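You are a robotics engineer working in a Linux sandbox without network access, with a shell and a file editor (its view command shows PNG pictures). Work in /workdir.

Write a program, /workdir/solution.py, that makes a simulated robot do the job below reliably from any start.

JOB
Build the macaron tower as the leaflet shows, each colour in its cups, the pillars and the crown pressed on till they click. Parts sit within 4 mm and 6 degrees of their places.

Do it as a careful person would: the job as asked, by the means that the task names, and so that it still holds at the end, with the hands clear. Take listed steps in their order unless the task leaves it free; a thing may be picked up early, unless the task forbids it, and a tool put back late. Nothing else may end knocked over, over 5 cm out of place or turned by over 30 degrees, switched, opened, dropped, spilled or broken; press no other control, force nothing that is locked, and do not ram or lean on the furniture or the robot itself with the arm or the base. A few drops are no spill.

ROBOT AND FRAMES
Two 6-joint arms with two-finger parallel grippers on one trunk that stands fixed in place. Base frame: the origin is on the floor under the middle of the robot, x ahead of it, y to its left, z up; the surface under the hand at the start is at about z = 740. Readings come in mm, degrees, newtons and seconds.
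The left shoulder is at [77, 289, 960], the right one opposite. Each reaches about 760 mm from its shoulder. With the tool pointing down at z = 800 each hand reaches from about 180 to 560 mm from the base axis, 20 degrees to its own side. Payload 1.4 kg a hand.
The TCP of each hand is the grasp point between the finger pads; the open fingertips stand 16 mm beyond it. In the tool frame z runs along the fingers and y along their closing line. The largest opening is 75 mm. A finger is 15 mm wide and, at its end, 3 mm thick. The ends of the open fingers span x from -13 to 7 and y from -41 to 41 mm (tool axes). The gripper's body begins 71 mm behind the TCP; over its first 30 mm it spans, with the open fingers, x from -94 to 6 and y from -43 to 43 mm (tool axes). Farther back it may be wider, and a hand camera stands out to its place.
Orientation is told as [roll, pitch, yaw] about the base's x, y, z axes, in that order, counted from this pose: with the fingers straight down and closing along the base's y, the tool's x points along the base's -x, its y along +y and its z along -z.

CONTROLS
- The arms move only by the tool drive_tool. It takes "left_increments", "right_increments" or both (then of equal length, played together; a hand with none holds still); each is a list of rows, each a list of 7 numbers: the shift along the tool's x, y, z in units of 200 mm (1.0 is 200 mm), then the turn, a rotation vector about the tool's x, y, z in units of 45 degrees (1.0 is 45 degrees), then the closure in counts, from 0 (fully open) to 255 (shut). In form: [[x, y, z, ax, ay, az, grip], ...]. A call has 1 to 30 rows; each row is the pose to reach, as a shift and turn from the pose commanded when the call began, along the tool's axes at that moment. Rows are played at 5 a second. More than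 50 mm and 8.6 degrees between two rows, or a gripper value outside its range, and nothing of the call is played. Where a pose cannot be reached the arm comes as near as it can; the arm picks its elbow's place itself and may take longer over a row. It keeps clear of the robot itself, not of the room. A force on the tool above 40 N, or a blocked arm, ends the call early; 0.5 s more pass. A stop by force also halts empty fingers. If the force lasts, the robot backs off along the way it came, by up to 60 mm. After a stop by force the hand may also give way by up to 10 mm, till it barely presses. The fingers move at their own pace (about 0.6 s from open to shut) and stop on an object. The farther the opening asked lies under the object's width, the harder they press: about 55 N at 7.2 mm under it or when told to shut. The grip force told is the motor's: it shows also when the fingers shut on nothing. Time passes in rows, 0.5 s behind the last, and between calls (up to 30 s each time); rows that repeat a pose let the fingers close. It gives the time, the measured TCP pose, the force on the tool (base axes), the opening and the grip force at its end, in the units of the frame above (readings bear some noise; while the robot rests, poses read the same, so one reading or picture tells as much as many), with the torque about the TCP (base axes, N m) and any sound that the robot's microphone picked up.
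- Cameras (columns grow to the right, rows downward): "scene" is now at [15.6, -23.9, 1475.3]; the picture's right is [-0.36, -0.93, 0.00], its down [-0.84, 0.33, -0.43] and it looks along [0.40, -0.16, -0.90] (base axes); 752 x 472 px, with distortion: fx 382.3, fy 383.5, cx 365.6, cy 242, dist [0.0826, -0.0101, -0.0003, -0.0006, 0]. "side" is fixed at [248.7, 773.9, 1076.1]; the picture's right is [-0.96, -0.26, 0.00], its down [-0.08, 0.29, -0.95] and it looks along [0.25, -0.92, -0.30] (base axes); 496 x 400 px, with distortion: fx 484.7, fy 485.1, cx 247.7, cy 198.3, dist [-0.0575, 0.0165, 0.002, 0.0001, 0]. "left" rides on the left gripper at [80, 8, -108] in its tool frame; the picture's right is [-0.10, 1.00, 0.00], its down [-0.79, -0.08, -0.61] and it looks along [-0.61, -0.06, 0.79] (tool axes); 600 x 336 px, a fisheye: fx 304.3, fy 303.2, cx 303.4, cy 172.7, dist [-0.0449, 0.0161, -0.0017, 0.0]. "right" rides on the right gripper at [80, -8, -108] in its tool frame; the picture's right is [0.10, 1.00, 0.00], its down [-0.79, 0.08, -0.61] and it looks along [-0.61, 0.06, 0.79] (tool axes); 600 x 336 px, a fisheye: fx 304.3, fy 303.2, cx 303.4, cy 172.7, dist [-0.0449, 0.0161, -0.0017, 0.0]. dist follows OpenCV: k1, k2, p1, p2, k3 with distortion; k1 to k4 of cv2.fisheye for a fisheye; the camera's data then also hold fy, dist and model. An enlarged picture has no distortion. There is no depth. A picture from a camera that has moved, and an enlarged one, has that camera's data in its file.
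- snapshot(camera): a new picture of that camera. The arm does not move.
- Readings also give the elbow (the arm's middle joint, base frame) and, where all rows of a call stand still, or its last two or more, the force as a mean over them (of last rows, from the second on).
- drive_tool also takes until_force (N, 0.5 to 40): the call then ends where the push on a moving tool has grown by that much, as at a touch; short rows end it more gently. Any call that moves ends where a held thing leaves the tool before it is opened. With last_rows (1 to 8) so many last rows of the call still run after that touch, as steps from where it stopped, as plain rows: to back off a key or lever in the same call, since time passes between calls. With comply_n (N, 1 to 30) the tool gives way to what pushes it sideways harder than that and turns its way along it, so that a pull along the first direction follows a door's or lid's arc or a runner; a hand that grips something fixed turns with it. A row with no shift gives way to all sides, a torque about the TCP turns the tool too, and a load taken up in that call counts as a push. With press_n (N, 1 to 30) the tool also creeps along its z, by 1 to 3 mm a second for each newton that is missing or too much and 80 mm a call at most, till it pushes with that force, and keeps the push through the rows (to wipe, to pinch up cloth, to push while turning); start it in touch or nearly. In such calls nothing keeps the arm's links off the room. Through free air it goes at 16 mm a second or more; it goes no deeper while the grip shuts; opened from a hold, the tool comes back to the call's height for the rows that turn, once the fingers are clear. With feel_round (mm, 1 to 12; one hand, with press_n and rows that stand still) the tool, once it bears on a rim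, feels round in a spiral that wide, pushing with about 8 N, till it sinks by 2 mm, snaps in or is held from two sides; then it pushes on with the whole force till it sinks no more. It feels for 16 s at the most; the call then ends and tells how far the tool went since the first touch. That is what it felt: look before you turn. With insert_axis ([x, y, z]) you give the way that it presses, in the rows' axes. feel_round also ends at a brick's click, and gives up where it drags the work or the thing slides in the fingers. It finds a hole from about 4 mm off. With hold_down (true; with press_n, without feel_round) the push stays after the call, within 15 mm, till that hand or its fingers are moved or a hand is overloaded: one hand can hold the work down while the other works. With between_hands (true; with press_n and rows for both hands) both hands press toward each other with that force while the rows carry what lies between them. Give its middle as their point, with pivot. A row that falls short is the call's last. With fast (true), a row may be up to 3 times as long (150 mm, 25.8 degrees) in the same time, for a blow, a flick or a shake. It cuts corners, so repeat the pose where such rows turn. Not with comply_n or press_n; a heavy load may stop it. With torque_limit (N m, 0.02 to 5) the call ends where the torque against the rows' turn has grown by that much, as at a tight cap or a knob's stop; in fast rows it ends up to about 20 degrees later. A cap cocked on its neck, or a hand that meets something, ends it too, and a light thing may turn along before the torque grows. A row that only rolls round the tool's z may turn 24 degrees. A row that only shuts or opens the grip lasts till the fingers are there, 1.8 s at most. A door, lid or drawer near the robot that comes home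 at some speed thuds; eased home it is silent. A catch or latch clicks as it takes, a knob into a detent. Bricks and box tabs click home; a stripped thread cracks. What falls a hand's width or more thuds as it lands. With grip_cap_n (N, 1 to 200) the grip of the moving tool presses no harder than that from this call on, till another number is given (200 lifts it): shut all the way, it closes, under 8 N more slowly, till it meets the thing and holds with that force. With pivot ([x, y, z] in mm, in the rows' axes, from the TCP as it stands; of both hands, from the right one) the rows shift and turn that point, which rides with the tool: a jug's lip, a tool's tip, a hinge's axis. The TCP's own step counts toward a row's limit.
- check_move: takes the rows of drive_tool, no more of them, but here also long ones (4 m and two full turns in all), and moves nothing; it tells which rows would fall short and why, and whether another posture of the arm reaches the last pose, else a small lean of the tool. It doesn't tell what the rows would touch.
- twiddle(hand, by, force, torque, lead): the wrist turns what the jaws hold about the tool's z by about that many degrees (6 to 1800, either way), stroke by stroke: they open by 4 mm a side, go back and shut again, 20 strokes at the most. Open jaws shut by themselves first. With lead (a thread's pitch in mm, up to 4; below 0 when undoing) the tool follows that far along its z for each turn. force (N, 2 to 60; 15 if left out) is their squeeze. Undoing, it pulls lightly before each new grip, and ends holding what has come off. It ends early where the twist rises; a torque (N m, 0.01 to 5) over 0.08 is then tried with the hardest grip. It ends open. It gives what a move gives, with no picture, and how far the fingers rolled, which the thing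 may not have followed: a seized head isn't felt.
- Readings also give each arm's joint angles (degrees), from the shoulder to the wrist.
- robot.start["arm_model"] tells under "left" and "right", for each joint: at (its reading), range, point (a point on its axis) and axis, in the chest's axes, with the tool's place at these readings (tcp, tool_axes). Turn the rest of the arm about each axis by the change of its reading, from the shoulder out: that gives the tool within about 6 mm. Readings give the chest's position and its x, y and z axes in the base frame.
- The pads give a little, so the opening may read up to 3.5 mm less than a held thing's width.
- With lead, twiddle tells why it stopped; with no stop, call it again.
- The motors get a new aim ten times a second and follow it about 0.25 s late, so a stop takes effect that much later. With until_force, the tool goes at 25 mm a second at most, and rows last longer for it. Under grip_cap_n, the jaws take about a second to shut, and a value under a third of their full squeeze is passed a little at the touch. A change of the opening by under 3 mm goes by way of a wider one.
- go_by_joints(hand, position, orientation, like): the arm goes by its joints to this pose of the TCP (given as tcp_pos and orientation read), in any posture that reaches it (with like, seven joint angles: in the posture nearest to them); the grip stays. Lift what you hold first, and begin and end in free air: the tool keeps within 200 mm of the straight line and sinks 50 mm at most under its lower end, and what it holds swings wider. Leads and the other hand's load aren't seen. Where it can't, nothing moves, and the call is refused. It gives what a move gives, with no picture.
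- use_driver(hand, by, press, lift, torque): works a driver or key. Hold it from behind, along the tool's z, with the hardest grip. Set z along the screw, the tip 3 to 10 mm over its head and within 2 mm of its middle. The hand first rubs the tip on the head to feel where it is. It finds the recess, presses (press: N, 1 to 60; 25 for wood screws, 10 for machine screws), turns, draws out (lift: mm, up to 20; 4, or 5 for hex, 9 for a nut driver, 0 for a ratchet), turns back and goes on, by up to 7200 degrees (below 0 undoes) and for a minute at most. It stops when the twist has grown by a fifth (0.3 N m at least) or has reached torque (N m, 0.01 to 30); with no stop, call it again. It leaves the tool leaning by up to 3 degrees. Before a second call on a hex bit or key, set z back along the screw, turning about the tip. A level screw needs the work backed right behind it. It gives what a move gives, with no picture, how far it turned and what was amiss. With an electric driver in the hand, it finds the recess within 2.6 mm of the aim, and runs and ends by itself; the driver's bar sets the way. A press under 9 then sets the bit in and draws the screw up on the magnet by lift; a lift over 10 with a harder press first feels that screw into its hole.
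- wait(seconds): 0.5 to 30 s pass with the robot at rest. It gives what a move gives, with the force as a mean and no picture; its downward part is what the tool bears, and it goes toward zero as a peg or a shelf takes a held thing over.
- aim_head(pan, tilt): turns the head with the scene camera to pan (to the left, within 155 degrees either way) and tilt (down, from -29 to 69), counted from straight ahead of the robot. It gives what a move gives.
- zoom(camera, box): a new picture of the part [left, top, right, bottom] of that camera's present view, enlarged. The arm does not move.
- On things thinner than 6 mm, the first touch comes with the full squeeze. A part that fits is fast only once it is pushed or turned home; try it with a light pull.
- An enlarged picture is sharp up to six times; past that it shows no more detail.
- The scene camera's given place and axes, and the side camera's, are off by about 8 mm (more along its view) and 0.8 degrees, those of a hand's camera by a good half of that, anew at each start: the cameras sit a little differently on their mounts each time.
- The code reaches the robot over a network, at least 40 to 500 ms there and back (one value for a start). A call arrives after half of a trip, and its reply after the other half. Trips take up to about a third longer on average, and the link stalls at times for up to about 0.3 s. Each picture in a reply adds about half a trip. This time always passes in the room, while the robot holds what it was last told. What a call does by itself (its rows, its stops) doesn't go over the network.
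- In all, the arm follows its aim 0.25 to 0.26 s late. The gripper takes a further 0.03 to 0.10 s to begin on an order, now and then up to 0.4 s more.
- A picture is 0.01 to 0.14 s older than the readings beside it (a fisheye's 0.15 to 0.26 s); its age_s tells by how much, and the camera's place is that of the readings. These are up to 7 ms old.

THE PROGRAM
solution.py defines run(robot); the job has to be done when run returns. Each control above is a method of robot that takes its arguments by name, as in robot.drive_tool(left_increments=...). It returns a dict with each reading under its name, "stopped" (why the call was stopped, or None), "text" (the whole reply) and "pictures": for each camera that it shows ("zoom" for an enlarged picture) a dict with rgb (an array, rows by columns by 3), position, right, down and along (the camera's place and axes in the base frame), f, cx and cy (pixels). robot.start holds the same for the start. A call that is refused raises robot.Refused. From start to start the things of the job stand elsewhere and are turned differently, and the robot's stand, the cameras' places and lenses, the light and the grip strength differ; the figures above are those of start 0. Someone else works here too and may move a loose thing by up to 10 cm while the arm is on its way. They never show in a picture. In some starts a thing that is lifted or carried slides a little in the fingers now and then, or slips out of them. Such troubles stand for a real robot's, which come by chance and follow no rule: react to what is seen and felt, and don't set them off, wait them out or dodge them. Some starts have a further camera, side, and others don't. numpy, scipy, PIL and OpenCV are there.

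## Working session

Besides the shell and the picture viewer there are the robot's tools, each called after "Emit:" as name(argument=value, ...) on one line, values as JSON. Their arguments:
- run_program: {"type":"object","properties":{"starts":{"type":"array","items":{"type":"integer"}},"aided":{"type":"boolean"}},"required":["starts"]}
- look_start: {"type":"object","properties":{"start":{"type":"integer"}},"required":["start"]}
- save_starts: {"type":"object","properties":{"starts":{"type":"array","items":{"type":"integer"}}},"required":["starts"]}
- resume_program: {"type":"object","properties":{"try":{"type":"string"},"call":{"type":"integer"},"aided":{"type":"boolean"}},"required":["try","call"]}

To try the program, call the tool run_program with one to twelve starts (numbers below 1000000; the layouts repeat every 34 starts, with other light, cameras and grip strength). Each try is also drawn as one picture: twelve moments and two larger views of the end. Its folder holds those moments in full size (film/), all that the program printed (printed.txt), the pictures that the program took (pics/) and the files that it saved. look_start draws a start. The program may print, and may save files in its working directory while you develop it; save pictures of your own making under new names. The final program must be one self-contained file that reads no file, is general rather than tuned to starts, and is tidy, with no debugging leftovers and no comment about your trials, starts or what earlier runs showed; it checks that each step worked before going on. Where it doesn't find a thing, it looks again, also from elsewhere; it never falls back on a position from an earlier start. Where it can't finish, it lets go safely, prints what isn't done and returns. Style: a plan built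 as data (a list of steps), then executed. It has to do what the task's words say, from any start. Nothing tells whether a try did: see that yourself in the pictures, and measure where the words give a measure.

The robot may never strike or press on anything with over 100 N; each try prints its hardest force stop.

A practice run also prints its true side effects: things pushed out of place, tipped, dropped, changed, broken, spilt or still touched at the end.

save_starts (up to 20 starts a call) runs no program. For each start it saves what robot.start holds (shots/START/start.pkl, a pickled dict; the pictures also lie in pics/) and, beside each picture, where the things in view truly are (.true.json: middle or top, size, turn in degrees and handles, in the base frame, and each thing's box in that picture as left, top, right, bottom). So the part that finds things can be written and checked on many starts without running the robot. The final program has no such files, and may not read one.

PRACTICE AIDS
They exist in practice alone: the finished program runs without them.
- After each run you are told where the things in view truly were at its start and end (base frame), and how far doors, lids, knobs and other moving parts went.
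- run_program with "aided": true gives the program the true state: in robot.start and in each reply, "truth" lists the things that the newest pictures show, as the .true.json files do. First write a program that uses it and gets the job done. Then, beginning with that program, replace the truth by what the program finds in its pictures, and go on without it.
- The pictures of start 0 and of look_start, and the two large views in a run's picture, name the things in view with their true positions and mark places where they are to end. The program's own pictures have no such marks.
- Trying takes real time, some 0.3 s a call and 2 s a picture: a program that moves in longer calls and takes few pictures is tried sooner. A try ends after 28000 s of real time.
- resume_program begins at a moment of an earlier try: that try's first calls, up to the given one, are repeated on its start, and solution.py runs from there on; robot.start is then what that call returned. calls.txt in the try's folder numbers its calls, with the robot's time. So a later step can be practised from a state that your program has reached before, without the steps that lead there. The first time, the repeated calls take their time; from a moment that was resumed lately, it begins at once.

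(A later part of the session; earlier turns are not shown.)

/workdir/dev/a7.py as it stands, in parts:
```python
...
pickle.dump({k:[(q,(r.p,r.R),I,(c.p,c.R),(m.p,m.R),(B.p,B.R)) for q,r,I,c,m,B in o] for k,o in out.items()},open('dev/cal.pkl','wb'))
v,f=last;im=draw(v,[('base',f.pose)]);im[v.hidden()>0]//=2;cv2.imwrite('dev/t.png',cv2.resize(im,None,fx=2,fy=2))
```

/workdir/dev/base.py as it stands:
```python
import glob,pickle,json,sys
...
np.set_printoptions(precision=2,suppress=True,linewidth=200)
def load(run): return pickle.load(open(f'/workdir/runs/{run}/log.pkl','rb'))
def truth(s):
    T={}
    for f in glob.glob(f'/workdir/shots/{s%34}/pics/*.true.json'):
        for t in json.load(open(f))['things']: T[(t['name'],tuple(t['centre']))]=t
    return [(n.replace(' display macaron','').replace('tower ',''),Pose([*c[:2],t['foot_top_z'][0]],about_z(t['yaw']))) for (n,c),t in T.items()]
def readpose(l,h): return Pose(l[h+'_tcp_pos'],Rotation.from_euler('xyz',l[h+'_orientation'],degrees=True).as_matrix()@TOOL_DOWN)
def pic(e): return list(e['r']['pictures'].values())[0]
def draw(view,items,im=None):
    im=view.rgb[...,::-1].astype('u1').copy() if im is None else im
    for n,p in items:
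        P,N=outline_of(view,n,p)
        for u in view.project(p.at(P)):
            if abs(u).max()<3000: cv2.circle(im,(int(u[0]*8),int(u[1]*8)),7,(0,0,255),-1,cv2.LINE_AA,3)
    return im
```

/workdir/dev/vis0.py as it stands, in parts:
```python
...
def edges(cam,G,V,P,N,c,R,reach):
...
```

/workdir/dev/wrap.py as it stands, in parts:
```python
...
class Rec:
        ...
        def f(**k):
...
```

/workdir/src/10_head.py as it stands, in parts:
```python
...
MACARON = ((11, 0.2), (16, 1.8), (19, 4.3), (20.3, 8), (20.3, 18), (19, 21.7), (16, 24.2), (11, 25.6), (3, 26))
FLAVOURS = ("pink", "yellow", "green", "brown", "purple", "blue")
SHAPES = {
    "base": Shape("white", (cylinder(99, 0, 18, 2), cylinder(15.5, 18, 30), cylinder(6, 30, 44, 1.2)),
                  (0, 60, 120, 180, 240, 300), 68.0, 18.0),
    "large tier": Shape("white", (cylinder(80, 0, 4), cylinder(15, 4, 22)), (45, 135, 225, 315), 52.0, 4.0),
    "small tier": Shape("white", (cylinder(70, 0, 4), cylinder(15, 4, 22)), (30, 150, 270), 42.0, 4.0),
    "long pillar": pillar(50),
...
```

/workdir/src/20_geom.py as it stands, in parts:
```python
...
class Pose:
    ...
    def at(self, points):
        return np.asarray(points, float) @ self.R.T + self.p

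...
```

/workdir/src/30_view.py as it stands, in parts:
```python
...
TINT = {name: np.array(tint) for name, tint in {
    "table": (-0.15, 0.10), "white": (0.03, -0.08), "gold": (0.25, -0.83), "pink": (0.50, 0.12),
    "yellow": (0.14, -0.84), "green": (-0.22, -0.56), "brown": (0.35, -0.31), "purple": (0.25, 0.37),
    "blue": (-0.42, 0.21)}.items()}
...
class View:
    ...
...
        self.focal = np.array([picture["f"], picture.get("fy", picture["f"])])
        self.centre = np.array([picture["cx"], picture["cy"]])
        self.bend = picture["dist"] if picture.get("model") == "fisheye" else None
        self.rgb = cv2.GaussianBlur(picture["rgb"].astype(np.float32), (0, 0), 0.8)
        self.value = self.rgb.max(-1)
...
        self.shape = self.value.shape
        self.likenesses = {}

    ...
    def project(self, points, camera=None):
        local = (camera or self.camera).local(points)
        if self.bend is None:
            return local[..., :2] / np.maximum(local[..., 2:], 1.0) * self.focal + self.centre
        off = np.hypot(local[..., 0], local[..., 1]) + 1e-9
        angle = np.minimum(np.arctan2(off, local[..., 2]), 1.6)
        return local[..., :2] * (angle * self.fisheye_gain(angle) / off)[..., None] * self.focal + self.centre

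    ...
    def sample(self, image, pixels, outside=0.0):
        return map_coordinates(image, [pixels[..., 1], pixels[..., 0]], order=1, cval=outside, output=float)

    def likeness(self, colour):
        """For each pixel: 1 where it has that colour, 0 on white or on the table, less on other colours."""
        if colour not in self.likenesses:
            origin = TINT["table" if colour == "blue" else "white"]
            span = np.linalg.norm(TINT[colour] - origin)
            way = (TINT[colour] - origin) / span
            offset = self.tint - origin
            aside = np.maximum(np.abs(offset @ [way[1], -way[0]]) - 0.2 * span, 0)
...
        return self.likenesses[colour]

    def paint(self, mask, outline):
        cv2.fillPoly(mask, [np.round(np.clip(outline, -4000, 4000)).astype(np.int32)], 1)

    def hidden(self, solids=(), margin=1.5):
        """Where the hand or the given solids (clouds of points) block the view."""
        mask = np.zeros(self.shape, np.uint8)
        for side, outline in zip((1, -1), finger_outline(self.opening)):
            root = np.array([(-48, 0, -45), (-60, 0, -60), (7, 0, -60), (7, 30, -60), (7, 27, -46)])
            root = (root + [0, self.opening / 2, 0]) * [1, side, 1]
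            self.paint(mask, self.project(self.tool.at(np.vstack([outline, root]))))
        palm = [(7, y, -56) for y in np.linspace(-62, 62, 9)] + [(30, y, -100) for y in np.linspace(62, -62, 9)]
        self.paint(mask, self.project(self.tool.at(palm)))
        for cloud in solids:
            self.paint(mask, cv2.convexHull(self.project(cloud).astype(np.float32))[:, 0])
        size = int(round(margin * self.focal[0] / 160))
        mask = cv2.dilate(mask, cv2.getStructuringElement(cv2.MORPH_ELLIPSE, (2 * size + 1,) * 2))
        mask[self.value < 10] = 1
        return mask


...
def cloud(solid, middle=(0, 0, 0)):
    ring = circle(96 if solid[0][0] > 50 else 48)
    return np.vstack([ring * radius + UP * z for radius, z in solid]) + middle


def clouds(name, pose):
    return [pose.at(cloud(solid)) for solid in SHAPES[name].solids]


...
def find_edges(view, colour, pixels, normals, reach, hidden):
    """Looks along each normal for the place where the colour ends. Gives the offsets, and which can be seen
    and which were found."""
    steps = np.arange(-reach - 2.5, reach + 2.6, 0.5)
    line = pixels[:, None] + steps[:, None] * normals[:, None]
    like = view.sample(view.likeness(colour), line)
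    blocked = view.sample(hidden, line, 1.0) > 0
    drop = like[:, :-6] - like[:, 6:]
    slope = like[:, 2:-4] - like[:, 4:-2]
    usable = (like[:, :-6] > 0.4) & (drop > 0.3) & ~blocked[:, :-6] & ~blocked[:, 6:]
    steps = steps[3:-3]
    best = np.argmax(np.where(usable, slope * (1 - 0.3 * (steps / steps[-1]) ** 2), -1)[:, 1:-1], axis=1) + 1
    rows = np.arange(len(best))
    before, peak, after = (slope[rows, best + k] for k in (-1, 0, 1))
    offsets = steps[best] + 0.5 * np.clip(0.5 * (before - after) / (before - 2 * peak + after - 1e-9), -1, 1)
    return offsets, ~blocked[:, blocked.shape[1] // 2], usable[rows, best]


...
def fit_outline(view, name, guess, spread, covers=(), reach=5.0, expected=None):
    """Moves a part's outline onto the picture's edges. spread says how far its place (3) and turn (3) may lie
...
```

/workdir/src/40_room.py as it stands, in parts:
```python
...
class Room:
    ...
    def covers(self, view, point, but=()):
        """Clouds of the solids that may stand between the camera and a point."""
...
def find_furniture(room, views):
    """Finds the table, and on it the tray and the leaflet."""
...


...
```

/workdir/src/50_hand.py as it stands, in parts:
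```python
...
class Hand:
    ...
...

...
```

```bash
            change = least_squares(lambda x: np.r_[(view.project(pose.nudged(x).at(points)) - pixels).ravel(),
                                                   x[:3] / 15, x[3:] / [2, 2, 10]], np.zeros(6)).x
            yield pose.nudged(change)


def blob_guesses(view, name, blocked):
    """Poses at which a macaron or a gold part would stand on thick patches of its colour."""
    shape = SHAPES[name]
    mask = cv2.morphologyEx((view.likeness(shape.colour) > 0.55).astype(np.uint8), cv2.MORPH_CLOSE,
                            np.ones((3, 3), np.uint8))
    depth = cv2.GaussianBlur(cv2.distanceTransform(mask * (blocked == 0), cv2.DIST_L2, 5), (0, 0), 1.5)
    peaks = np.argwhere((depth == cv2.dilate(depth, np.ones((11, 11), np.uint8))) & (depth > 2.5))
    for row, column in sorted(peaks, key=lambda peak: -depth[tuple(peak)]):
        point = view.on_level([column, row], TABLE + (16 if name in FLAVOURS else 26))
        if flat_distance(point, view.camera.p) < 650 and 7 < depth[row, column] / view.scale(point) < 30:
            yield Pose([*point[:2], TABLE])


def guesses(room, view, name):
    if SHAPES[name].colour == "white":
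        return plate_guesses(view, name)
    plates = [points for thing in room.things if thing.shape.colour == "white" and SHAPES[name].colour == "gold"
              for points in clouds(thing.name, thing.pose)]
    return blob_guesses(view, name, view.hidden(plates))


def filled(view, name, pose, covers):
    """The share of a part's visible inside that has its colour."""
    mask = np.zeros(view.shape, np.uint8)
    for points in clouds(name, pose):
        view.paint(mask, cv2.convexHull(view.project(points).astype(np.float32))[:, 0])
    inside = (mask > 0) & (view.hidden(covers) == 0)
    return float(np.mean(view.likeness(SHAPES[name].colour)[inside] > 0.45)) if inside.any() else 0.0


def examine(room, views, name, guess):
    """Tests a guess in all views. Gives the pose, and a score that is positive where the thing is there."""
    fits, score = [], 0.0
    for view in sorted(views, key=lambda view: np.linalg.norm(view.camera.p - guess.p)):
        if not view.shows(guess.p):
            continue
        covers = room.covers(view, guess.p)
        level = Pose([*guess.p[:2], room.ground(guess.p)], about_z(guess.yaw))
        fit = fit_outline(view, name, level, [10, 10, 2.5, 1, 1, 8], covers, 5.0 if fits else 9.0)
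        quality = fit.share * (1 if SHAPES[name].colour == "white" else filled(view, name, fit.pose, covers))
        quality *= abs(fit.pose.p[2] - level.p[2]) < 8
        score += (quality - 0.5) * fit.seen * min(view.scale(guess.p), 1.0)
        if quality > 0.55 and fit.seen > 0.3:
            fits.append((fit.seen * view.scale(guess.p) ** 2, fit.pose))
            guess = fits[0][1]
    if not fits:
        return guess, -1.0
    weights = [weight for weight, _ in fits]
    pose = guess.nudged(np.average([guess.change_to(pose) for _, pose in fits], axis=0, weights=weights))
    return Pose([*pose.p[:2], room.ground(pose.p)], about_z(pose.yaw)), score


def missing(room):
    """The names of the things that the plan needs and that have not been found."""
    needed = Counter(["base"] + [step[1] for step in PLAN])
    return needed - Counter(thing.name for thing in room.things)


def is_vacant(room, name, pose):
    if room.table and room.outside_table(pose.p) > 10:
        return False
    if room.leaflet and room.table:
        x, y, _ = room.leaflet.local(pose.p)
        if x > -5 and abs(y) < LEAFLET_HALF_WIDTH:
            return False
    return all(flat_distance(pose.p, thing.pose.p) > thing.shape.radius + SHAPES[name].radius - 10
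               for thing in room.things if thing.pose.p[2] < TABLE + 15)


def find_missing(room, views):
    """Adds to the room whichever of the missing things the views show."""
    for group in (("base",), ("large tier",), ("small tier",), FLAVOURS + ("crown", "long pillar", "short pillar")):
        found = []
        for name in (name for name in group if missing(room)[name]):
            tried = []
            for guess in (guess for view in views for guess in guesses(room, view, name)):
                if is_vacant(room, name, guess) and all(flat_distance(guess.p, p) > near for p, near in tried):
                    pose, score = examine(room, views, name, guess)
                    tried.append((pose.p, 22) if score > 0 else (guess.p, 8))
                    found.append((score, name, pose))
        for score, name, pose in sorted(found, key=lambda entry: -entry[0]):
            if score > 0.08 and missing(room)[name] and is_vacant(room, name, pose):
                room.things.append(Thing(name, pose))


E
cat > src/50_hand.py <<'E'
# ---------------------------------------------------------------------------------------------- the hands

FRICTION = np.array([0.2, 0.55, 0.42, 0.33, 0.28, 0.27])      # how far each joint trails its command
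ERRORS_LIKELY = np.r_[np.zeros(6), 0, 0.7, 0.4, 0.5, 1.2, 0, np.zeros(3)]     # joint offsets, sags, and a shift
ERRORS_SPREAD = np.r_[0.7, 1, 1, 2.5, 2.5, 2.5, 0.01, 0.6, 0.5, 0.6, 0.6, 0.01, 12, 12, 10]
FULL_OPENING = 75.0


def true_pose(hand, q, errors):
    return forward(hand, q + errors[:6] + errors[6:12] * gravity_arms(hand, q)).shifted(errors[12:])


def rows_between(a, b):
    """How many rows at full pace lie between two poses."""
    cosine = (np.trace(a.R.T @ b.R) - 1) / 2
    return max(np.linalg.norm(b.p - a.p) / 36, np.degrees(np.arccos(np.clip(cosine, -1, 1))) / 6.0)


class Hand:
    """One arm with its gripper and camera. Poses are true ones; joint angles are those that the motors read."""

    def __init__(self, robot, name, readings, room):
        self.robot, self.name, self.readings, self.room = robot, name, readings, room
        self.errors, self.mount, self.cast = ERRORS_LIKELY, nominal_mount(name), np.zeros(2)
        self.grip, self.load, self.hold, self.other = 0, None, None, None
        self.aim, self.slack = self.joints, np.zeros(6)

    def reading(self, key):
        return np.array(self.readings[f"{self.name}_{key}"], float)

    @property
    def read_pose(self):
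        axes = Rotation.from_euler("xyz", self.reading("orientation"), degrees=True).as_matrix()
        return Pose(self.reading("tcp_pos"), axes @ TOOL_DOWN)

    @property
    def joints(self):
        coarse, fine = self.reading("joint angles")[[0, 1, 3, 4, 5, 6]], inverse(self.name, self.read_pose)
        return coarse if fine is None or np.abs(fine - coarse).max() > 0.5 else fine

    @property
    def pose(self):
        return true_pose(self.name, self.joints, self.errors)

    @property
    def opening(self):
        return float(self.reading("grip_width"))

    def joints_for(self, pose, spare=3.0):
        """The joint angles for a pose; None where it is out of reach."""
        q = inverse(self.name, pose.shifted(-self.errors[12:]))
        if q is None:
            return None
        q = q - self.errors[:6] - self.errors[6:12] * gravity_arms(self.name, q)
        return q if np.all((q > JOINT_RANGE[:, 0] + spare) & (q < JOINT_RANGE[:, 1] - spare)) else None

    def call(self, control, **arguments):
        reply = getattr(self.robot, control)(**arguments)
        self.readings.update({key: value for key, value in reply.items() if key.startswith(("left_", "right_"))})
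        return reply

    # ---- looking

    def look(self, box=None):
        reply = self.call("zoom", camera=self.name, box=box) if box else self.call("snapshot", camera=self.name)
        picture = reply["pictures"]["zoom" if box else self.name]
        return View(picture, self.joints, self.pose, self.mount, self.opening, self.cast)

    def pose_to_see(self, point, distance, axes, off_axis=22.0):
        """The pose with these axes in which a point shows just beyond the fingertips."""
        return Pose(point - axes @ (self.mount.p + distance * about_y(-off_axis)[:, 2]), axes)

    # ---- keeping clear

    def tool_spheres(self, opening=None, load=None, hold=None):
        spheres = [gripper_spheres(self.opening if opening is None else opening),
                   np.r_[self.mount.at([0, 0, -13]), 16]]
        if load:
            points = np.vstack([hold.at(points[::4]) for points in map(cloud, load.shape.solids)])
            spheres.append(np.c_[points, np.zeros(len(points))])
        return np.vstack(spheres)

    def clearance(self, tool_spheres=None, but=()):
        """A function that tells how far the arm keeps from everything at given joint angles."""
        if tool_spheres is None:
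            tool_spheres = self.tool_spheres(None, self.load, self.hold)
        other = self.other
        spheres = arm_spheres(other.name, other.joints, other.tool_spheres())
        distances = self.room.obstacles([self.load, *but], spheres[spheres[:, 3] > 3])

        def clear(q):
            actual = q + self.errors[:6] + self.errors[6:12] * gravity_arms(self.name, q)
            return distances(arm_spheres(self.name, actual, tool_spheres) + np.r_[self.errors[12:], 0]).min()

        return clear

    # ---- moving

    def send(self, rows, **options):
        reply = self.call("drive_tool", **{f"{self.name}_increments": rows}, **options)
        if reply["stopped"] or "press_n" in options:
            self.aim = self.joints + FRICTION * self.slack
        return reply

    def follow(self, path, pace=1.0, **options):
        """Drives along joint angles, easing in and out. Each joint's command leads it by its friction."""
        poses = [forward(self.name, q) for q in path]
        lengths = np.r_[0, np.cumsum([rows_between(a, b) / pace + 1e-6 for a, b in zip(poses, poses[1:])])]
        for count in itertools.count(2):
            steps = np.minimum(np.minimum(0.12 * 2.5 ** np.arange(count)[::-1], 0.5 * (1 + np.arange(count))), 1)
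            if steps.sum() >= lengths[-1]:
                break
        marks = np.cumsum(steps) / steps.sum() * lengths[-1]
        stations = np.stack([np.interp(marks, lengths, angles) for angles in np.transpose(path)], -1)
        previous, bias = path[0], self.aim - path[0] - FRICTION * self.slack
        for first in range(0, count, 30):
            origin, rows = forward(self.name, self.aim).inverse(), []
            for q in stations[first:first + 30]:
                self.slack = np.clip(self.slack + (q - previous) / 0.06, -1, 1)
                self.aim, previous = q + bias + FRICTION * self.slack, q
                step = origin @ forward(self.name, self.aim)
                rows.append([*map(float, step.p / 200), *map(float, turn_of(step.R) / 45), self.grip])
            reply = self.send(rows, **options)
            if reply["stopped"]:
                break
        return reply

    def line_to(self, goal, start=None, spare=1.0):
        """Joint angles along a straight line; None where a part of it is out of reach."""
        start = start or self.pose
        change = start.change_to(goal)
        shares = np.linspace(0, 1, 2 + int(4 * rows_between(start, goal)))
        path = [self.joints_for(start.nudged(change * share), spare) for share in shares[1:]]
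        return None if any(q is None for q in path) else path

    def glide(self, goal, pace=0.4, **options):
        """Moves in a straight line."""
        path = self.line_to(goal)
        if path is None:
            raise Trouble("a pose is out of reach")
        return self.follow([self.joints] + path, pace, **options)

    def settle(self, goal, within=0.8, **options):
        """Corrects until the tool is at the goal."""
        for _ in range(3):
            error = self.pose.change_to(goal)
            if np.linalg.norm(error[:3]) < within and np.linalg.norm(error[3:]) < within:
                break
            self.check(self.glide(goal, **options))

    def check(self, reply):
        if reply["stopped"]:
            raise Trouble(f"the {self.name} hand was stopped: {reply['stopped']}")

    def retreats(self, q):
        """Joint angles that are higher up or nearer to the shoulder than the given ones."""
        pose = true_pose(self.name, q, self.errors)
        inward = -toward(SIDE[self.name] * q[0])
        found = [self.joints_for(pose.shifted(up * UP + back * inward))
                 for up, back in ((50, 0), (40, 60), (110, 20), (110, 110), (190, 60), (40, 170), (200, 190))]
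        found += [np.array([q[0], *tucked, 90, q[5]]) for tucked in ((5, 88, 84), (-12, 100, 84), (15, 75, 84))]
        return [q for q in found if q is not None]

    def route(self, end):
        """Joint angles along a short way to the end that keeps clear of everything."""
        clear, start = self.clearance(), self.joints
        nodes = [start, end] + self.retreats(start) + self.retreats(end)
        poses = [forward(self.name, q) for q in nodes]
        lengths = np.array([[rows_between(a, b) for b in poses] for a in poses])
        stops = range(2, len(nodes))
        ways = [(0, *via, 1) for count in range(3) for via in itertools.permutations(stops, count)]
        ways.sort(key=lambda way: sum(lengths[leg] + 0.5 for leg in zip(way, way[1:])))
        ends = [(poses[index].p, clear(nodes[index])) for index in (0, 1)]

        def leg(a, b):
            return np.linspace(nodes[a], nodes[b], 3 + int(2.5 * lengths[a, b]))[1:]

        @functools.lru_cache(maxsize=None)
        def is_free(a, b, margin):
            return all(clear(q) > min(margin, *(room - 3 + 0.12 * np.linalg.norm(forward(self.name, q).p - place)
                                                for place, room in ends)) for q in leg(a, b))

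        for margin in (28, 12):
            for way in ways:
                if all(is_free(a, b, margin) for a, b in zip(way, way[1:])):
                    return np.vstack([start] + [leg(a, b) for a, b in zip(way, way[1:])])
        raise Trouble(f"the {self.name} hand finds no free way")

    def travel(self, goal):
        end = self.joints_for(goal, 1.0)
        if end is None:
            raise Trouble("a pose is out of reach")
        self.check(self.follow(self.route(end)))

    def park(self):
        goal = Pose([250, -SIDE[self.name] * 470, 1000], tool_axes(-SIDE[self.name] * 20, 0))
        if flat_distance(self.pose.p, goal.p) > 20 or self.pose.p[2] < goal.p[2] - 20:
            self.travel(goal)

    def set_opening(self, opening, **options):
        self.grip = int(round(255 * np.clip(1 - opening / FULL_OPENING, 0, 1)))
        return self.send([[0, 0, 0, 0, 0, 0, self.grip]] * 2, **options)


E
cat > src/60_survey.py <<'E'
# ---------------------------------------------------------------------------------------------- getting to know the room

FINGER_BOX = [170, 60, 430, 320]
FIRST_LOOKS = {"right": ((250, -230, 1010, 0, 0), (300, -330, 1030, -10, 15), (230, -100, 1020, -20, 5)),
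               "left": ((250, 150, 1010, -10, 5), (280, 120, 1030, -35, 15), (230, 50, 1020, -50, 5))}
# Places to look at, counted from the base.
SURVEY = {"right": ((-110, -330), (130, -380), (-140, 20), (0, -200)),
          "left": ((-110, 230), (-100, 460), (130, 470), (160, 260))}


def colour_cast(view):
    """How far the camera shifts tints, told by the table's."""
    samples, cast = view.tint[(view.value > 50) & (view.hidden() == 0)] - TINT["table"], np.zeros(2)
    for width in (0.17, 0.1, 0.06, 0.06):
        near = samples[np.linalg.norm(samples - cast, axis=1) < width]
        cast = np.median(near, axis=0) if len(near) else cast
    return cast


def sight_base(view):
    for guess in itertools.islice(plate_guesses(view, "base"), 4):
        fit = fit_outline(view, "base", guess, [30, 30, 30, 9, 9, 9], reach=4.0)
        if fit.share > 0.75 and fit.seen > 0.4:
            return view, fit
    return None


def calibrate(hand, sightings, base):
    """Fits the arm's errors so that all sightings show one level base on the table. Gives the base's pose."""
    known = base is not None
    seen = sightings[0][1].pose
    base = base or Pose([*seen.p[:2], TABLE], about_z(seen.yaw))
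    floor = np.diag([0.6, 0.6, 0.6, 0.2, 0.2, 0.15]) ** 2
    data = [(view.joints, view.tool.inverse() @ fit.pose,
             np.linalg.inv(np.linalg.cholesky(np.linalg.inv(fit.information) + floor))) for view, fit in sightings]

    def moved(x):
        return base.nudged([x[15], x[16], 0, 0, 0, x[17]])

    def misses(x):
        found = [(x[:15] - ERRORS_LIKELY) / ERRORS_SPREAD, x[15:] / (0.01 if known else 100)]
        for q, relative, weight in data:
            pose = true_pose(hand.name, q, x[:15]) @ relative
            sixths = pose.yaw - base.yaw - wrap(pose.yaw - base.yaw, 60)
            found.append(weight @ moved(x).change_to(pose @ Pose([0, 0, 0], about_z(-sixths))))
        return np.concatenate(found)

    x = least_squares(misses, least_squares(misses, np.r_[hand.errors, 0, 0, 0]).x, loss="soft_l1").x
    hand.errors = x[:15]
    return moved(x)


def viewpoints(hand, point, distances, rolls=(0,), pitches=(0, 12, 25), margin=30):
    """Free poses from which the hand sees a point, with their joint angles."""
    bearing, clear = heading(point - SHOULDER[hand.name]), hand.clearance()
    for distance, pitch, roll, swing in itertools.product(distances, pitches, rolls, (0, 25, -25)):
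        pose = hand.pose_to_see(point, distance, tool_axes(bearing + swing, pitch, roll))
        q = hand.joints_for(pose, 8.0)
        if q is not None and q[2] > 35 and pose.p[0] > 190 and clear(q) > margin:
            yield pose, q


def look_at(hand, point, distances=(380, 320, 450, 540), rolls=(0, 45, -45, 90, -90)):
    """Takes a picture of a point from wherever the hand can get to; None where it cannot."""
    for roll in rolls:
        for pose, _ in viewpoints(hand, point, distances, (roll,)):
            hand.travel(pose)
            return hand.look()
    return None


def prepare(hand, base):
    """Calibrates a hand's camera and arm. Gives the base's pose and the views taken."""
    views, sightings = [], []
    for x, y, z, bearing, pitch in FIRST_LOOKS[hand.name]:
        hand.travel(Pose([x, y, z], tool_axes(bearing, pitch)))
        if not views:
            hand.mount, error = fit_mount(hand.look(FINGER_BOX), hand.mount)
            if error > 2:
                raise Trouble(f"the {hand.name} camera does not show the fingers")
            hand.cast = colour_cast(hand.look())
        views.append(hand.look())
        sightings += filter(None, [sight_base(views[-1])])
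        if sightings:
            break
    else:
        raise Trouble("the base is not to be seen")
    found = calibrate(hand, sightings, base)
    if not hand.room.leaflet:
        hand.room.leaflet = Pose(found.p + [100, 0, 0])
    options = list(viewpoints(hand, found.p, (260, 330, 400, 480), (-85, -45, 0, 45, 85), (-12, 5, 22, 38)))
    visited = [views[-1].joints]
    for _ in range(min(len(options), 6)):
        visited.append(max((q for _, q in options), key=lambda q: min(
            np.linalg.norm((q - other) * [1.5, 1.5, 1, 1, 1.5, 0.4]) for other in visited)))
    for q in sorted(visited[1:], key=lambda q: q[5]):
        hand.check(hand.follow(hand.route(q)))
        views.append(hand.look())
        sightings += filter(None, [sight_base(views[-1])])
    if len(sightings) < 3:
        raise Trouble(f"the {hand.name} camera does not show the base well")
    found = calibrate(hand, sightings, base)
    for view in views:
        view.place(true_pose(hand.name, view.joints, hand.errors), hand.mount)
    return found, views


def survey(room, hands):
    """Calibrates both hands and finds everything on the table."""
    base, views = None, []
    hands["left"].park()
    for hand in hands["right"], hands["left"]:
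        base, taken = prepare(hand, base)
        views += taken
        views += filter(None, [look_at(hand, base.p + [x, y, 0]) for x, y in SURVEY[hand.name]])
        hand.park()
    find_furniture(room, views)
    room.unexplored_top = TABLE
    find_missing(room, views)
    return views


E
python3 - <<'E'
p='/workdir/src/30_view.py';s=open(p).read()
s=s.replace('''    def __init__(self, picture, tool, mount, opening, cast=0.0):
        self.tool, self.camera, self.opening = tool, tool @ mount, opening
''','''    def __init__(self, picture, joints, tool, mount, opening, cast):
        self.joints, self.opening = joints, opening
        self.place(tool, mount)
''').replace('''    def fisheye_gain(''','''    def place(self, tool, mount):
        self.tool, self.camera = tool, tool @ mount

    def fisheye_gain(''').replace('''    def scale(self''','''    def shows(self, point):
        column, row = self.project(point)
        return (0 < column < self.shape[1] and 0 < row < self.shape[0]
                and flat_distance(point, self.camera.p) < 2.2 * (self.camera.p[2] - point[2]))

    def scale(self''').replace('''            if colour == "white":
                self.likenesses[colour] = np.minimum(self.value / np.percentile(self.value, 90), 1.2) * 1.5
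            else:
                origin = TINT["table" if colour == "blue" else "white"]
                span = np.linalg.norm(TINT[colour] - origin)
                way = (TINT[colour] - origin) / span
                offset = self.tint - origin
                aside = np.maximum(np.abs(offset @ [way[1], -way[0]]) - 0.2 * span, 0)
                self.likenesses[colour] = np.maximum(np.minimum(offset @ way, span) - aside, -0.5 * span) / span
''','''            origin = TINT["table" if colour == "blue" else "white"]
            span = np.linalg.norm(TINT[colour] - origin)
            way = (TINT[colour] - origin) / span
            offset = self.tint - origin
            aside = np.maximum(np.abs(offset @ [way[1], -way[0]]) - 0.2 * span, 0)
            likeness = np.maximum(np.minimum(offset @ way, span) - aside, -0.5 * span) / span
            self.likenesses[colour] = likeness.astype(np.float32)
''').replace("self.tint = tints(self.rgb) - cast","self.tint = (tints(self.rgb) - cast).astype(np.float32)")
open(p,'w').write(s)
p='/workdir/src/10_head.py';s=open(p).read()
s=s.replace("import itertools\nfrom dataclasses import dataclass, field","import functools\nimport itertools\nfrom collections import Counter\nfrom dataclasses import dataclass")
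open(p,'w').write(s)
E
cat > dev/wrap.py <<'E'


# ---- dev wrapper: logs replies, can replay an earlier try
import pickle, time, traceback, json, glob, os
np.set_printoptions(precision=1, suppress=True, linewidth=200)
class Rec:
    def __init__(s, robot, replay=None, upto=10**9):
        s.robot = robot; s.log = []; s.old = []; s.Refused = getattr(robot, 'Refused', type('R', (Exception,), {})); s.upto = upto
        if replay:
            s.old = pickle.load(open(f'/workdir/runs/{replay}/log.pkl', 'rb')); s.start = s.old[0]['r']
        else: s.start = robot.start
        s.log.append(dict(c='start', r=s.pack(s.start))); s.t0 = time.time(); s.inrobot = 0; s.truth = s.start.get('truth')
    def pack(s, r):
        r = dict(r); r['pictures'] = {k: {**p, 'rgb': p['rgb'] if isinstance(p['rgb'], bytes) else cv2.imencode('.png', p['rgb'])[1].tobytes()} for k, p in (r.get('pictures') or {}).items()}; return r
    def __getattr__(s, c):
        def f(**k):
            n = len(s.log); t = time.time()
            if n < len(s.old) and n <= s.upto:
                assert s.old[n]['c'] == c, (n, c, s.old[n]['c'])
                s.log.append(s.old[n]); r = dict(s.old[n]['r'])
                r['pictures'] = {a: {**p, 'rgb': cv2.imdecode(np.frombuffer(p['rgb'], 'u1'), 1)} for a, p in r['pictures'].items()}
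            else:
                if s.robot is None: raise SystemExit('replay over')
                r = getattr(s.robot, c)(**k); s.log.append(dict(c=c, k=k, r=s.pack(r)))
            s.inrobot += time.time() - t
            if r.get('truth'): s.truth = r['truth']
            return r
        return f
    def save(s):
        pickle.dump(s.log, open('log.pkl', 'wb')); print('calls', len(s.log), 'wall %.0f in robot %.0f' % (time.time() - s.t0, s.inrobot))
REC = None
def note(*a): print(f'[{len(REC.log)-1 if REC else 0}]', *a, file=NOTES, flush=True)
import sys
NOTES = sys.stdout
def setup(robot):
    room, readings = Room(), dict(robot.start)
    hands = {name: Hand(robot, name, readings, room) for name in SIDE}
    hands['left'].other, hands['right'].other = hands['right'], hands['left']
    return room, hands
def wrapped(main, replay=None, upto=10**9):
    def run(robot):
        global REC, NOTES
        REC = Rec(robot, replay, upto); NOTES = open('notes.txt', 'w')
        try: main(REC)
        except Exception: traceback.print_exc(file=sys.stdout)
        finally: REC.save()
    return run
E
cat > dev/e5.py <<'E'
def main(robot):
    room, hands = setup(robot)
    views = survey(room, hands)
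    note({h: hands[h].errors for h in hands}); print('missing', dict(missing(room)))
run = wrapped(main)
E
cat > build.sh <<'E'
#!/bin/sh
# usage: build.sh [dev/tail.py]
cd /workdir
if [ -n "$1" ]; then cat src/*.py dev/wrap.py "$1" > solution.py; else cat src/*.py > solution.py; fi
python3 -m py_compile solution.py && wc -l solution.py
E
chmod +x build.sh; sed -i 's#^exec(.*#exec("".join(open(f).read() for f in sorted(glob.glob("/workdir/src/*.py"))+["/workdir/dev/wrap.py"]))#' dev/base.py; ./build.sh dev/e5.py
cat > dev/a12.py <<'E'
exec(open('dev/base.py').read())
for s in (0,1,4):
    L=load(f'010_start{s}');rd=dict(pickle.load(open(f'shots/{s}/start.pkl','rb')));room=Room();H={h:Hand(None,h,rd,room) for h in SIDE};base=None;views=[];t=time.time()
    for h in('right','left'):
        hand=H[h];V=[];S=[]
        def mk(e):
            rd.update(e['last']);return View(pic(e),hand.joints,hand.pose,hand.mount,hand.opening,hand.cast)
        for e in L:
            if e.get('tag')=='fingers' and e['cam']==h: hand.mount,_=fit_mount(mk(e),hand.mount)
        E=[e for e in L if e.get('tag') in('survey','cal') and e['cam']==h][:9]
        hand.cast=colour_cast(mk(E[0]));V=[mk(e) for e in E];S=[x for x in map(sight_base,V) if x]
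        base=calibrate(hand,S,base);print(s,h,len(S),hand.cast,hand.errors,base.p,base.yaw)
        for v in V: v.place(true_pose(h,v.joints,hand.errors),hand.mount)
        views+=V
    print('t',time.time()-t,find_furniture(room,views),time.time()-t,room.table.p,room.table.yaw,room.table_half,room.tray.p,room.tray.yaw,room.leaflet.p,room.leaflet.yaw)
    find_missing(room,views);print('t',time.time()-t,dict(missing(room)));T=truth(s)
    d0=room.one('base').pose.p-dict(T)['base'].p
    print([(t.name[:3],*(min(((t.pose.p-d0-p.p)[:2] for n,p in T if n==t.name),key=np.linalg.norm,default=t.pose.p[:2])).round().astype(int).tolist()) for t in room.things])
    cv2.imwrite(f'dev/m{s}.png',(table_map(views)[::-1,::-1]+1)*127)
E
python3 dev/a12.py
```

```text
1170 solution.py
0 right 6 [ 0.03 -0.06] [ 0.   -1.78  0.63 -1.12 -2.16 -1.85 -0.    1.01  0.51  0.86  2.94  0.   -0.05 -0.32  0.07] [ 409.08 -200.33  740.  ] 88.15068349073874
0 left 7 [ 0.02 -0.04] [-0.84 -0.06  0.48  2.54  0.94 -1.19  0.    0.45  0.43  0.06  1.25  0.    2.51 -2.41  2.07] [ 409.08 -200.33  740.  ] 88.1505793904747
t 1.6720390319824219 0.5397348403930664 2.369739055633545 [ 465.36 -198.83  740.  ] 0.8069294691085815 [286.66 545.42] [414. 106. 740.] 0.0 [ 552. -251.  740.] 0.5
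t 14.902933835983276 {'yellow': 1, 'long pillar': 1, 'brown': 1, 'short pillar': 1}
[('bas', 0, 0), ('lar', 4, -3), ('sma', 2, -1), ('pin', -6, 1), ('pur', -3, 4), ('yel', -5, 0), ('gre', -6, 1), ('cro', 431, -359), ('pur', -5, 4), ('gre', -7, 5), ('bro', -1, -1), ('pur', -9, 0), ('pin', -7, 1), ('pin', -11, 4), ('yel', -11, 4), ('blu', 213, 103)]
1 right 6 [0.01 0.01] [ 0.   -0.53 -0.06 -0.64 -2.35 -4.01  0.    0.51  0.31  0.73  2.12  0.   -0.04 -0.3   1.67] [ 460.19 -200.15  740.  ] -89.14083358595641
1 left 7 [0.03 0.01] [ -1.46  -0.6    0.08  -0.94   0.04  -2.79   0.     0.64   0.49   0.24   0.71   0.   -14.46  -6.81   1.92] [ 460.19 -200.15  740.  ] -89.14104875985696
t 1.436661958694458 0.5966408252716064 2.0962650775909424 [ 522.39 -195.7   740.  ] 0.4939168989658356 [275.59 545.59] [498. 103. 740.] 1.0 [ 585. -251.  740.] 2.0
t 16.762245655059814 {'long pillar': 1, 'brown': 2, 'short pillar': 1, 'small tier': 1, 'blue': 1}
[('bas', 0, 0), ('lar', 4, -2), ('pur', -5, 2), ('pin', -5, -1), ('pin', -3, 1), ('yel', -2, -2), ('cro', 302, -198), ('gre', -5, 4), ('yel', -5, -1), ('gre', -6, -2), ('pin', -7, 5), ('pur', -11, 1), ('pur', -10, 0), ('yel', -11, 4)]
4 right 4 [ 0.01 -0.02] [-0.01 -0.67 -0.5  -4.37 -1.18  0.33  0.    0.62  0.3   0.63  2.13  0.   -0.49 -0.32  1.77] [ 484.14 -195.88  740.  ] 85.20483663889917
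4 left 7 [-0.01 -0.01] [-1.03 -1.16  0.97 -0.04 -0.38 -3.15 -0.    0.69  0.6  -0.19  1.62  0.   15.38 -5.28 -0.4 ] [ 484.14 -195.88  740.  ] 85.20474583852192
t 1.307584524154663 0.5245424509048462 1.9691052436828613 [ 539.22 -200.26  740.  ] 0.5947445034980774 [277.91 543.6 ] [486. 103. 740.] 0.0 [ 618. -245.  740.] 0.5
t 16.062126398086548 {'long pillar': 1, 'brown': 1, 'short pillar': 1, 'small tier': 1, 'blue': 1}
[('bas', 0, 0), ('lar', 4, -5), ('pin', -7, 0), ('pur', -3, -1), ('yel', -2, 2), ('pur', -3, -1), ('pur', -3, 1), ('yel', -4, 0), ('gre', -6, 3), ('cro', 469, -376), ('pin', -9, 2), ('pin', -8, 0), ('yel', -9, 0), ('gre', -10, 3), ('bro', -10, 2)][ WARN:0@15.669] global loadsave.cpp:1063 imwrite_ Unsupported depth image for selected encoder is fallbacked to CV_8U.
```

```bash
cd /workdir && python3 - <<'E'
s=open('dev/a12.py').read()
s=s[:s.index("    print('t',time")]+"    find_furniture(room,views);SV[s]=(room,views)\n"
s=s.replace("for s in (0,1,4):","SV={}\nfor s in STARTS:").replace(";print(s,h,len(S),hand.cast,hand.errors,base.p,base.yaw)","")
open('dev/l010.py','w').write(s)
E
cat > dev/a13.py <<'E'
STARTS=[1];exec(open('dev/l010.py').read())
room,views=SV[1];find_missing(room,views);ims=[]
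for name in ('brown','long pillar','blue','small tier'):
    n=0
    for i,v in enumerate(views):
        for g in guesses(room,v,name):
            if is_vacant(room,name,g) and n<6:
                cov=room.covers(v,g.p);f=fit_outline(v,name,g,[10,10,2.5,1,1,8],cov,9);n+=1
                print(name,i,g.p,f.pose.p,'share %.2f seen %.2f filled %.2f'%(f.share,f.seen,filled(v,name,f.pose,cov)),examine(room,views,name,g)[1])
                u=v.project(g.p+[0,0,25]).astype(int);lk=np.repeat((np.clip(v.likeness(SHAPES[name].colour),0,1)*255).astype('u1')[...,None],3,2)
                ims.append(np.vstack([cv2.resize(cv2.getRectSubPix(x,(80,80),(float(u[0]),float(u[1]))),(200,200)) for x in (draw(v,[(name,f.pose)]),lk)]))
while len(ims)%9: ims.append(ims[0]*0)
cv2.imwrite('dev/t.png',np.vstack([np.hstack(ims[i:i+9]) for i in range(0,len(ims),9)]))
E
python3 dev/a13.py
```

```text
brown 2 [599.84 188.18 740.  ] [597.81 188.13 738.44] share 0.85 seen 1.00 filled 0.56 -0.21260866075013535
brown 5 [661.6  270.33 740.  ] [657.89 268.11 739.11] share 0.68 seen 0.69 filled 0.66 -0.20041114980670524
brown 7 [612.93 202.75 740.  ] [610.29 198.17 738.07] share 0.75 seen 1.00 filled 0.63 -0.5881302906177046
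brown 9 [588.48 177.97 740.  ] [585.98 179.23 738.66] share 0.58 seen 1.00 filled 0.65 -0.21200543875296343
brown 10 [592.36 183.37 740.  ] [589.47 184.04 738.53] share 0.65 seen 1.00 filled 0.68 -0.21181569595070251
brown 10 [653.22 266.13 740.  ] [648.01 264.82 738.93] share 0.58 seen 1.00 filled 0.54 -0.16538121602429112
long pillar 0 [300.42 -89.32 740.  ] [300.42 -89.32 740.  ] share 0.00 seen 0.64 filled 0.00 -1.0
long pillar 0 [ 420.92 -348.98  740.  ] [ 423.06 -349.82  739.67] share 0.33 seen 0.86 filled 0.54 -1.0
long pillar 0 [329.31  56.68 740.  ] [329.31  56.68 740.  ] share 0.00 seen 0.19 filled 0.00 -1.0
long pillar 1 [ 421.21 -349.5   740.  ] [ 420.04 -348.38  739.6 ] share 0.51 seen 0.60 filled 0.64 -2.2261544277400493
long pillar 1 [ 528.36 -376.04  740.  ] [ 516.26 -381.72  736.74] share 0.61 seen 1.00 filled 0.68 -0.8747340729318205
long pillar 2 [ 430.02 -348.35  740.  ] [ 430.97 -346.95  739.63] share 0.29 seen 1.00 filled 0.52 -2.302752276500628
blue 2 [413.98  99.32 740.  ] [412.47  97.36 739.21] share 0.60 seen 1.00 filled 0.59 -0.1902042200098276
blue 3 [415.36 101.12 740.  ] [412.71 100.27 739.26] share 0.60 seen 1.00 filled 0.55 -0.21229399376745844
blue 7 [416.3   99.52 740.  ] [415.24  99.54 739.63] share 0.78 seen 0.44 filled 0.73 -0.19021465361888223
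blue 9 [406.78  91.37 740.  ] [405.18  91.37 738.83] share 0.65 seen 1.00 filled 0.65 -0.21229442260907616
blue 10 [409.46  95.75 740.  ] [409.6  95.4 738. ] share 0.74 seen 1.00 filled 0.76 -0.18853260438434796
blue 17 [409.64  95.43 740.  ] [410.79  95.25 741.15] share 0.79 seen 1.00 filled 0.86 -0.1885347991568741
```

View /workdir/dev/t.png

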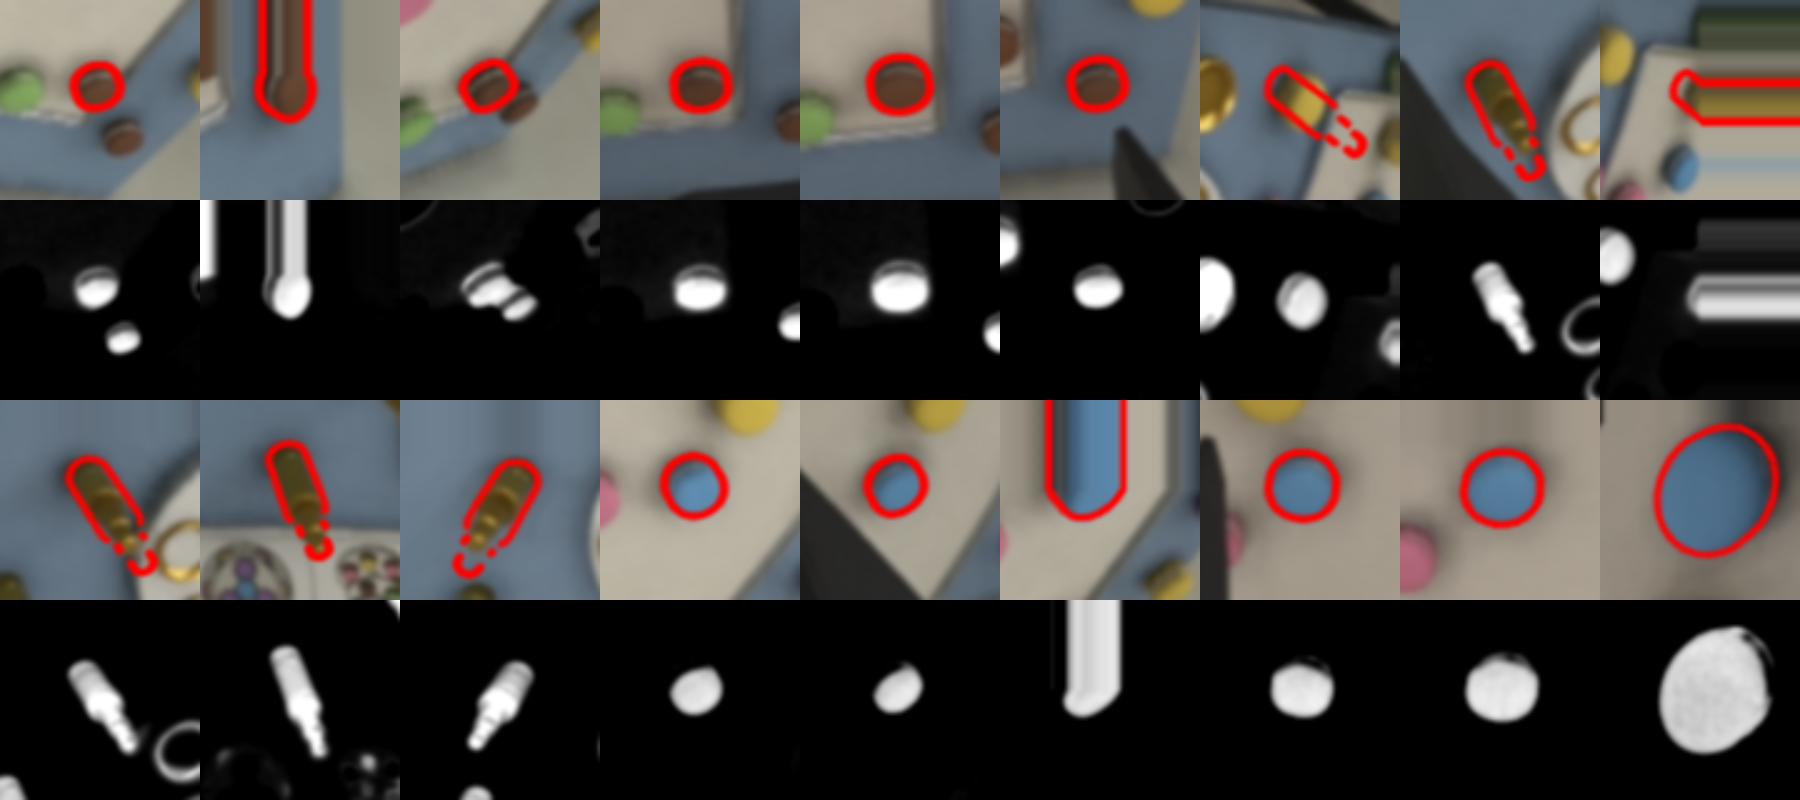

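```bash
cd /workdir && python3 - <<'E'
p='/workdir/src/30_view.py';s=open(p).read()
i=s.index('    def likeness(');j=s.index('    def paint(')
s=s[:i]+'''    def colour_maps(self, colour):
        """Two maps of a colour. The likeness is 1 on that colour, 0 on white or on the table and less on other
        colours. The strength grows in step with the colour's share of a pixel, so it is true to edges."""
        if colour not in self.maps:
            origin = TINT["table" if colour == "blue" else "white"]
            span = np.linalg.norm(TINT[colour] - origin)
            way = (TINT[colour] - origin) / span
            offset = self.tint - origin
            aside = np.maximum(np.abs(offset @ [way[1], -way[0]]) - 0.2 * span, 0)
            likeness = np.maximum(np.minimum(offset @ way, span) - aside, -0.5 * span) / span
            balanced = (self.rgb[..., ::2] + 4) * np.exp(-self.cast - origin) - self.rgb[..., 1:2] - 4
            self.maps[colour] = likeness.astype(np.float32), (balanced @ way).astype(np.float32)
        return self.maps[colour]

    def likeness(self, colour):
        return self.colour_maps(colour)[0]

'''+s[j:]
s=s.replace("self.likenesses = {}","self.maps = {}").replace("self.joints, self.opening = joints, opening","self.joints, self.opening, self.cast = joints, opening, cast")
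i=s.index('    steps = np.arange(-reach');j=s.index('    rows = np.arange(len(best))')
s=s[:i]+'''    steps = np.arange(-reach - 2.5, reach + 2.6, 0.5)
    line = pixels[:, None] + steps[:, None] * normals[:, None]
    like, strength = (view.sample(image, line) for image in view.colour_maps(colour))
    blocked = view.sample(hidden, line, 1.0) > 0
    slope = strength[:, 3:-5] - strength[:, 5:-3]
    usable = (like[:, :-8] > 0.3) & (like[:, :-8] - like[:, 8:] > 0.25) & ~blocked[:, :-8] & ~blocked[:, 8:]
    steps = steps[4:-4]
    merit = slope / (np.abs(strength[:, :-8]) + 10) * (1 - 0.3 * (steps / steps[-1]) ** 2)
    peaks = (slope[:, 1:-1] >= slope[:, :-2]) & (slope[:, 1:-1] >= slope[:, 2:])
    usable[:, 1:-1] &= peaks
    best = np.argmax(np.where(usable, merit, -1)[:, 1:-1], axis=1) + 1
'''+s[j:]
s=s.replace("np.arange(-reach - 2.5, reach + 2.6, 0.5)","np.arange(-reach - 3, reach + 3.1, 0.5)")
s=s.replace('''    def hidden(self, solids=(), margin=1.5):
        """Where the hand or the given solids (clouds of points) block the view."""
''','''    def hidden(self, solids=(), margin=1.5):
        """Where the hand or the given solids (clouds of points) block the view."""
''')
open(p,'w').write(s)
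p='/workdir/src/40_room.py';s=open(p).read()
s=s.replace('''    for points in clouds(name, pose):
        view.paint(mask, cv2.convexHull(view.project(points).astype(np.float32))[:, 0])
    inside = (mask > 0) & (view.hidden(covers) == 0)
    return float(np.mean(view.likeness(SHAPES[name].colour)[inside] > 0.45)) if inside.any() else 0.0''','''    for solid in [MACARON[-4:]] if name in FLAVOURS else SHAPES[name].solids:
        view.paint(mask, cv2.convexHull(view.project(pose.at(cloud(solid))).astype(np.float32))[:, 0])
    inside = (cv2.erode(mask, np.ones((3, 3), np.uint8)) > 0) & (view.hidden(covers) == 0)
    return float(np.mean(view.likeness(SHAPES[name].colour)[inside] > 0.4)) if inside.any() else 0.0''')
open(p,'w').write(s)
E
python3 dev/a13.py | cut -c1-150 | head -30; python3 dev/a12.py 2>/dev/null | grep -v "^t.*740"
```

```text
long pillar 0 [300.27 -90.3  740.  ] [300.27 -90.3  740.  ] share 0.00 seen 0.63 filled 0.02 -1.0
long pillar 0 [329.12  55.33 740.  ] [329.12  55.33 740.  ] share 0.00 seen 0.21 filled 0.00 -1.0
long pillar 2 [ 542.13 -390.68  740.  ] [ 542.13 -390.68  740.  ] share 0.00 seen 0.30 filled 0.00 -1.0
long pillar 5 [ 533.82 -399.08  740.  ] [ 533.82 -399.08  740.  ] share 0.00 seen 0.29 filled 0.00 -1.0
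long pillar 6 [ 512.93 -364.73  740.  ] [ 512.93 -364.73  740.  ] share 0.00 seen 0.20 filled 0.00 -1.0
long pillar 7 [ 566.49 -403.77  740.  ] [ 566.49 -403.77  740.  ] share 0.00 seen 0.00 filled 0.00 -1.0
0 right 6 [ 0.03 -0.06] [-0.   -1.83  0.76 -1.26 -2.11 -1.89  0.    1.01  0.52  0.87  3.09  0.   -0.06 -0.32 -0.23] [ 408.97 -200.44  740.  ] 88.18066483300845
0 left 7 [ 0.02 -0.04] [-0.87 -0.09  0.5   2.46  0.94 -1.18 -0.    0.47  0.43  0.04  1.21 -0.    1.94 -2.49  1.14] [ 408.97 -200.44  740.  ] 88.18055472216521
t 11.950625896453857 {}
[('bas', 0, 0), ('lar', 4, -3), ('sma', 2, 0), ('pin', -4, 0), ('cro', 430, -358), ('pur', -4, 3), ('yel', -5, 0), ('bro', -1, -2), ('gre', -6, 1), ('pur', -6, 3), ('gre', -6, 5), ('blu', 213, 102), ('pin', -7, 0), ('lon', 233, -242), ('pin', -9, 5), ('yel', -10, 4), ('sho', 333, -397), ('pur', -8, 0), ('yel', -5, 7), ('bro', -10, 2)]
1 right 6 [0.01 0.01] [-0.   -0.57 -0.02 -0.73 -2.35 -4.    0.    0.57  0.38  0.72  2.05  0.   -0.04 -0.29  1.42] [ 460.05 -200.15  740.  ] -89.1810692900422
1 left 7 [0.03 0.01] [ -1.49  -0.64   0.12  -1.02   0.03  -2.84   0.     0.67   0.5    0.24   0.71  -0.   -14.92  -6.84   1.27] [ 460.05 -200.15  740.  ] -89.18128583437567
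t 14.489941120147705 {'small tier': 1}
[('bas', 0, 0), ('lar', 4, -2), ('pin', -3, -1), ('pin', -3, 0), ('cro', 302, -196), ('pur', -2, 1), ('yel', -1, -2), ('gre', -4, 4), ('sho', 430, -350), ('gre', -5, -2), ('lon', 524, -383), ('pin', -5, 5), ('pur', -11, 1), ('pur', -10, -1), ('yel', -7, 0), ('yel', -11, 4), ('blu', 411, 94), ('bro', -4, 3), ('bro', -11, 7)]
4 right 4 [ 0.01 -0.02] [-0.01 -0.6  -0.52 -4.47 -1.16  0.3  -0.    0.64  0.32  0.66  2.14  0.   -0.49 -0.32  1.84] [ 484.46 -195.93  740.  ] 85.21600390431364
4 left 7 [-0.01 -0.01] [-1.09 -1.17  0.99 -0.12 -0.4  -3.17  0.    0.73  0.6  -0.17  1.64  0.   15.19 -5.51 -0.65] [ 484.46 -195.93  740.  ] 85.21590978024187
t 14.573915481567383 {'small tier': 1}
[('bas', 0, 0), ('lar', 4, -5), ('sho', 397, -350), ('cro', 468, -375), ('pin', -4, 0), ('yel', -3, 1), ('pur', -2, -1), ('yel', -4, -1), ('lon', 442, -438), ('gre', -4, 2), ('pur', -3, 0), ('pur', -1, -2), ('pin', -8, -1), ('bro', -10, 1), ('yel', -9, 0), ('gre', -10, 3), ('pin', -4, 0), ('bro', -9, 1), ('blu', 436, 123)]
```

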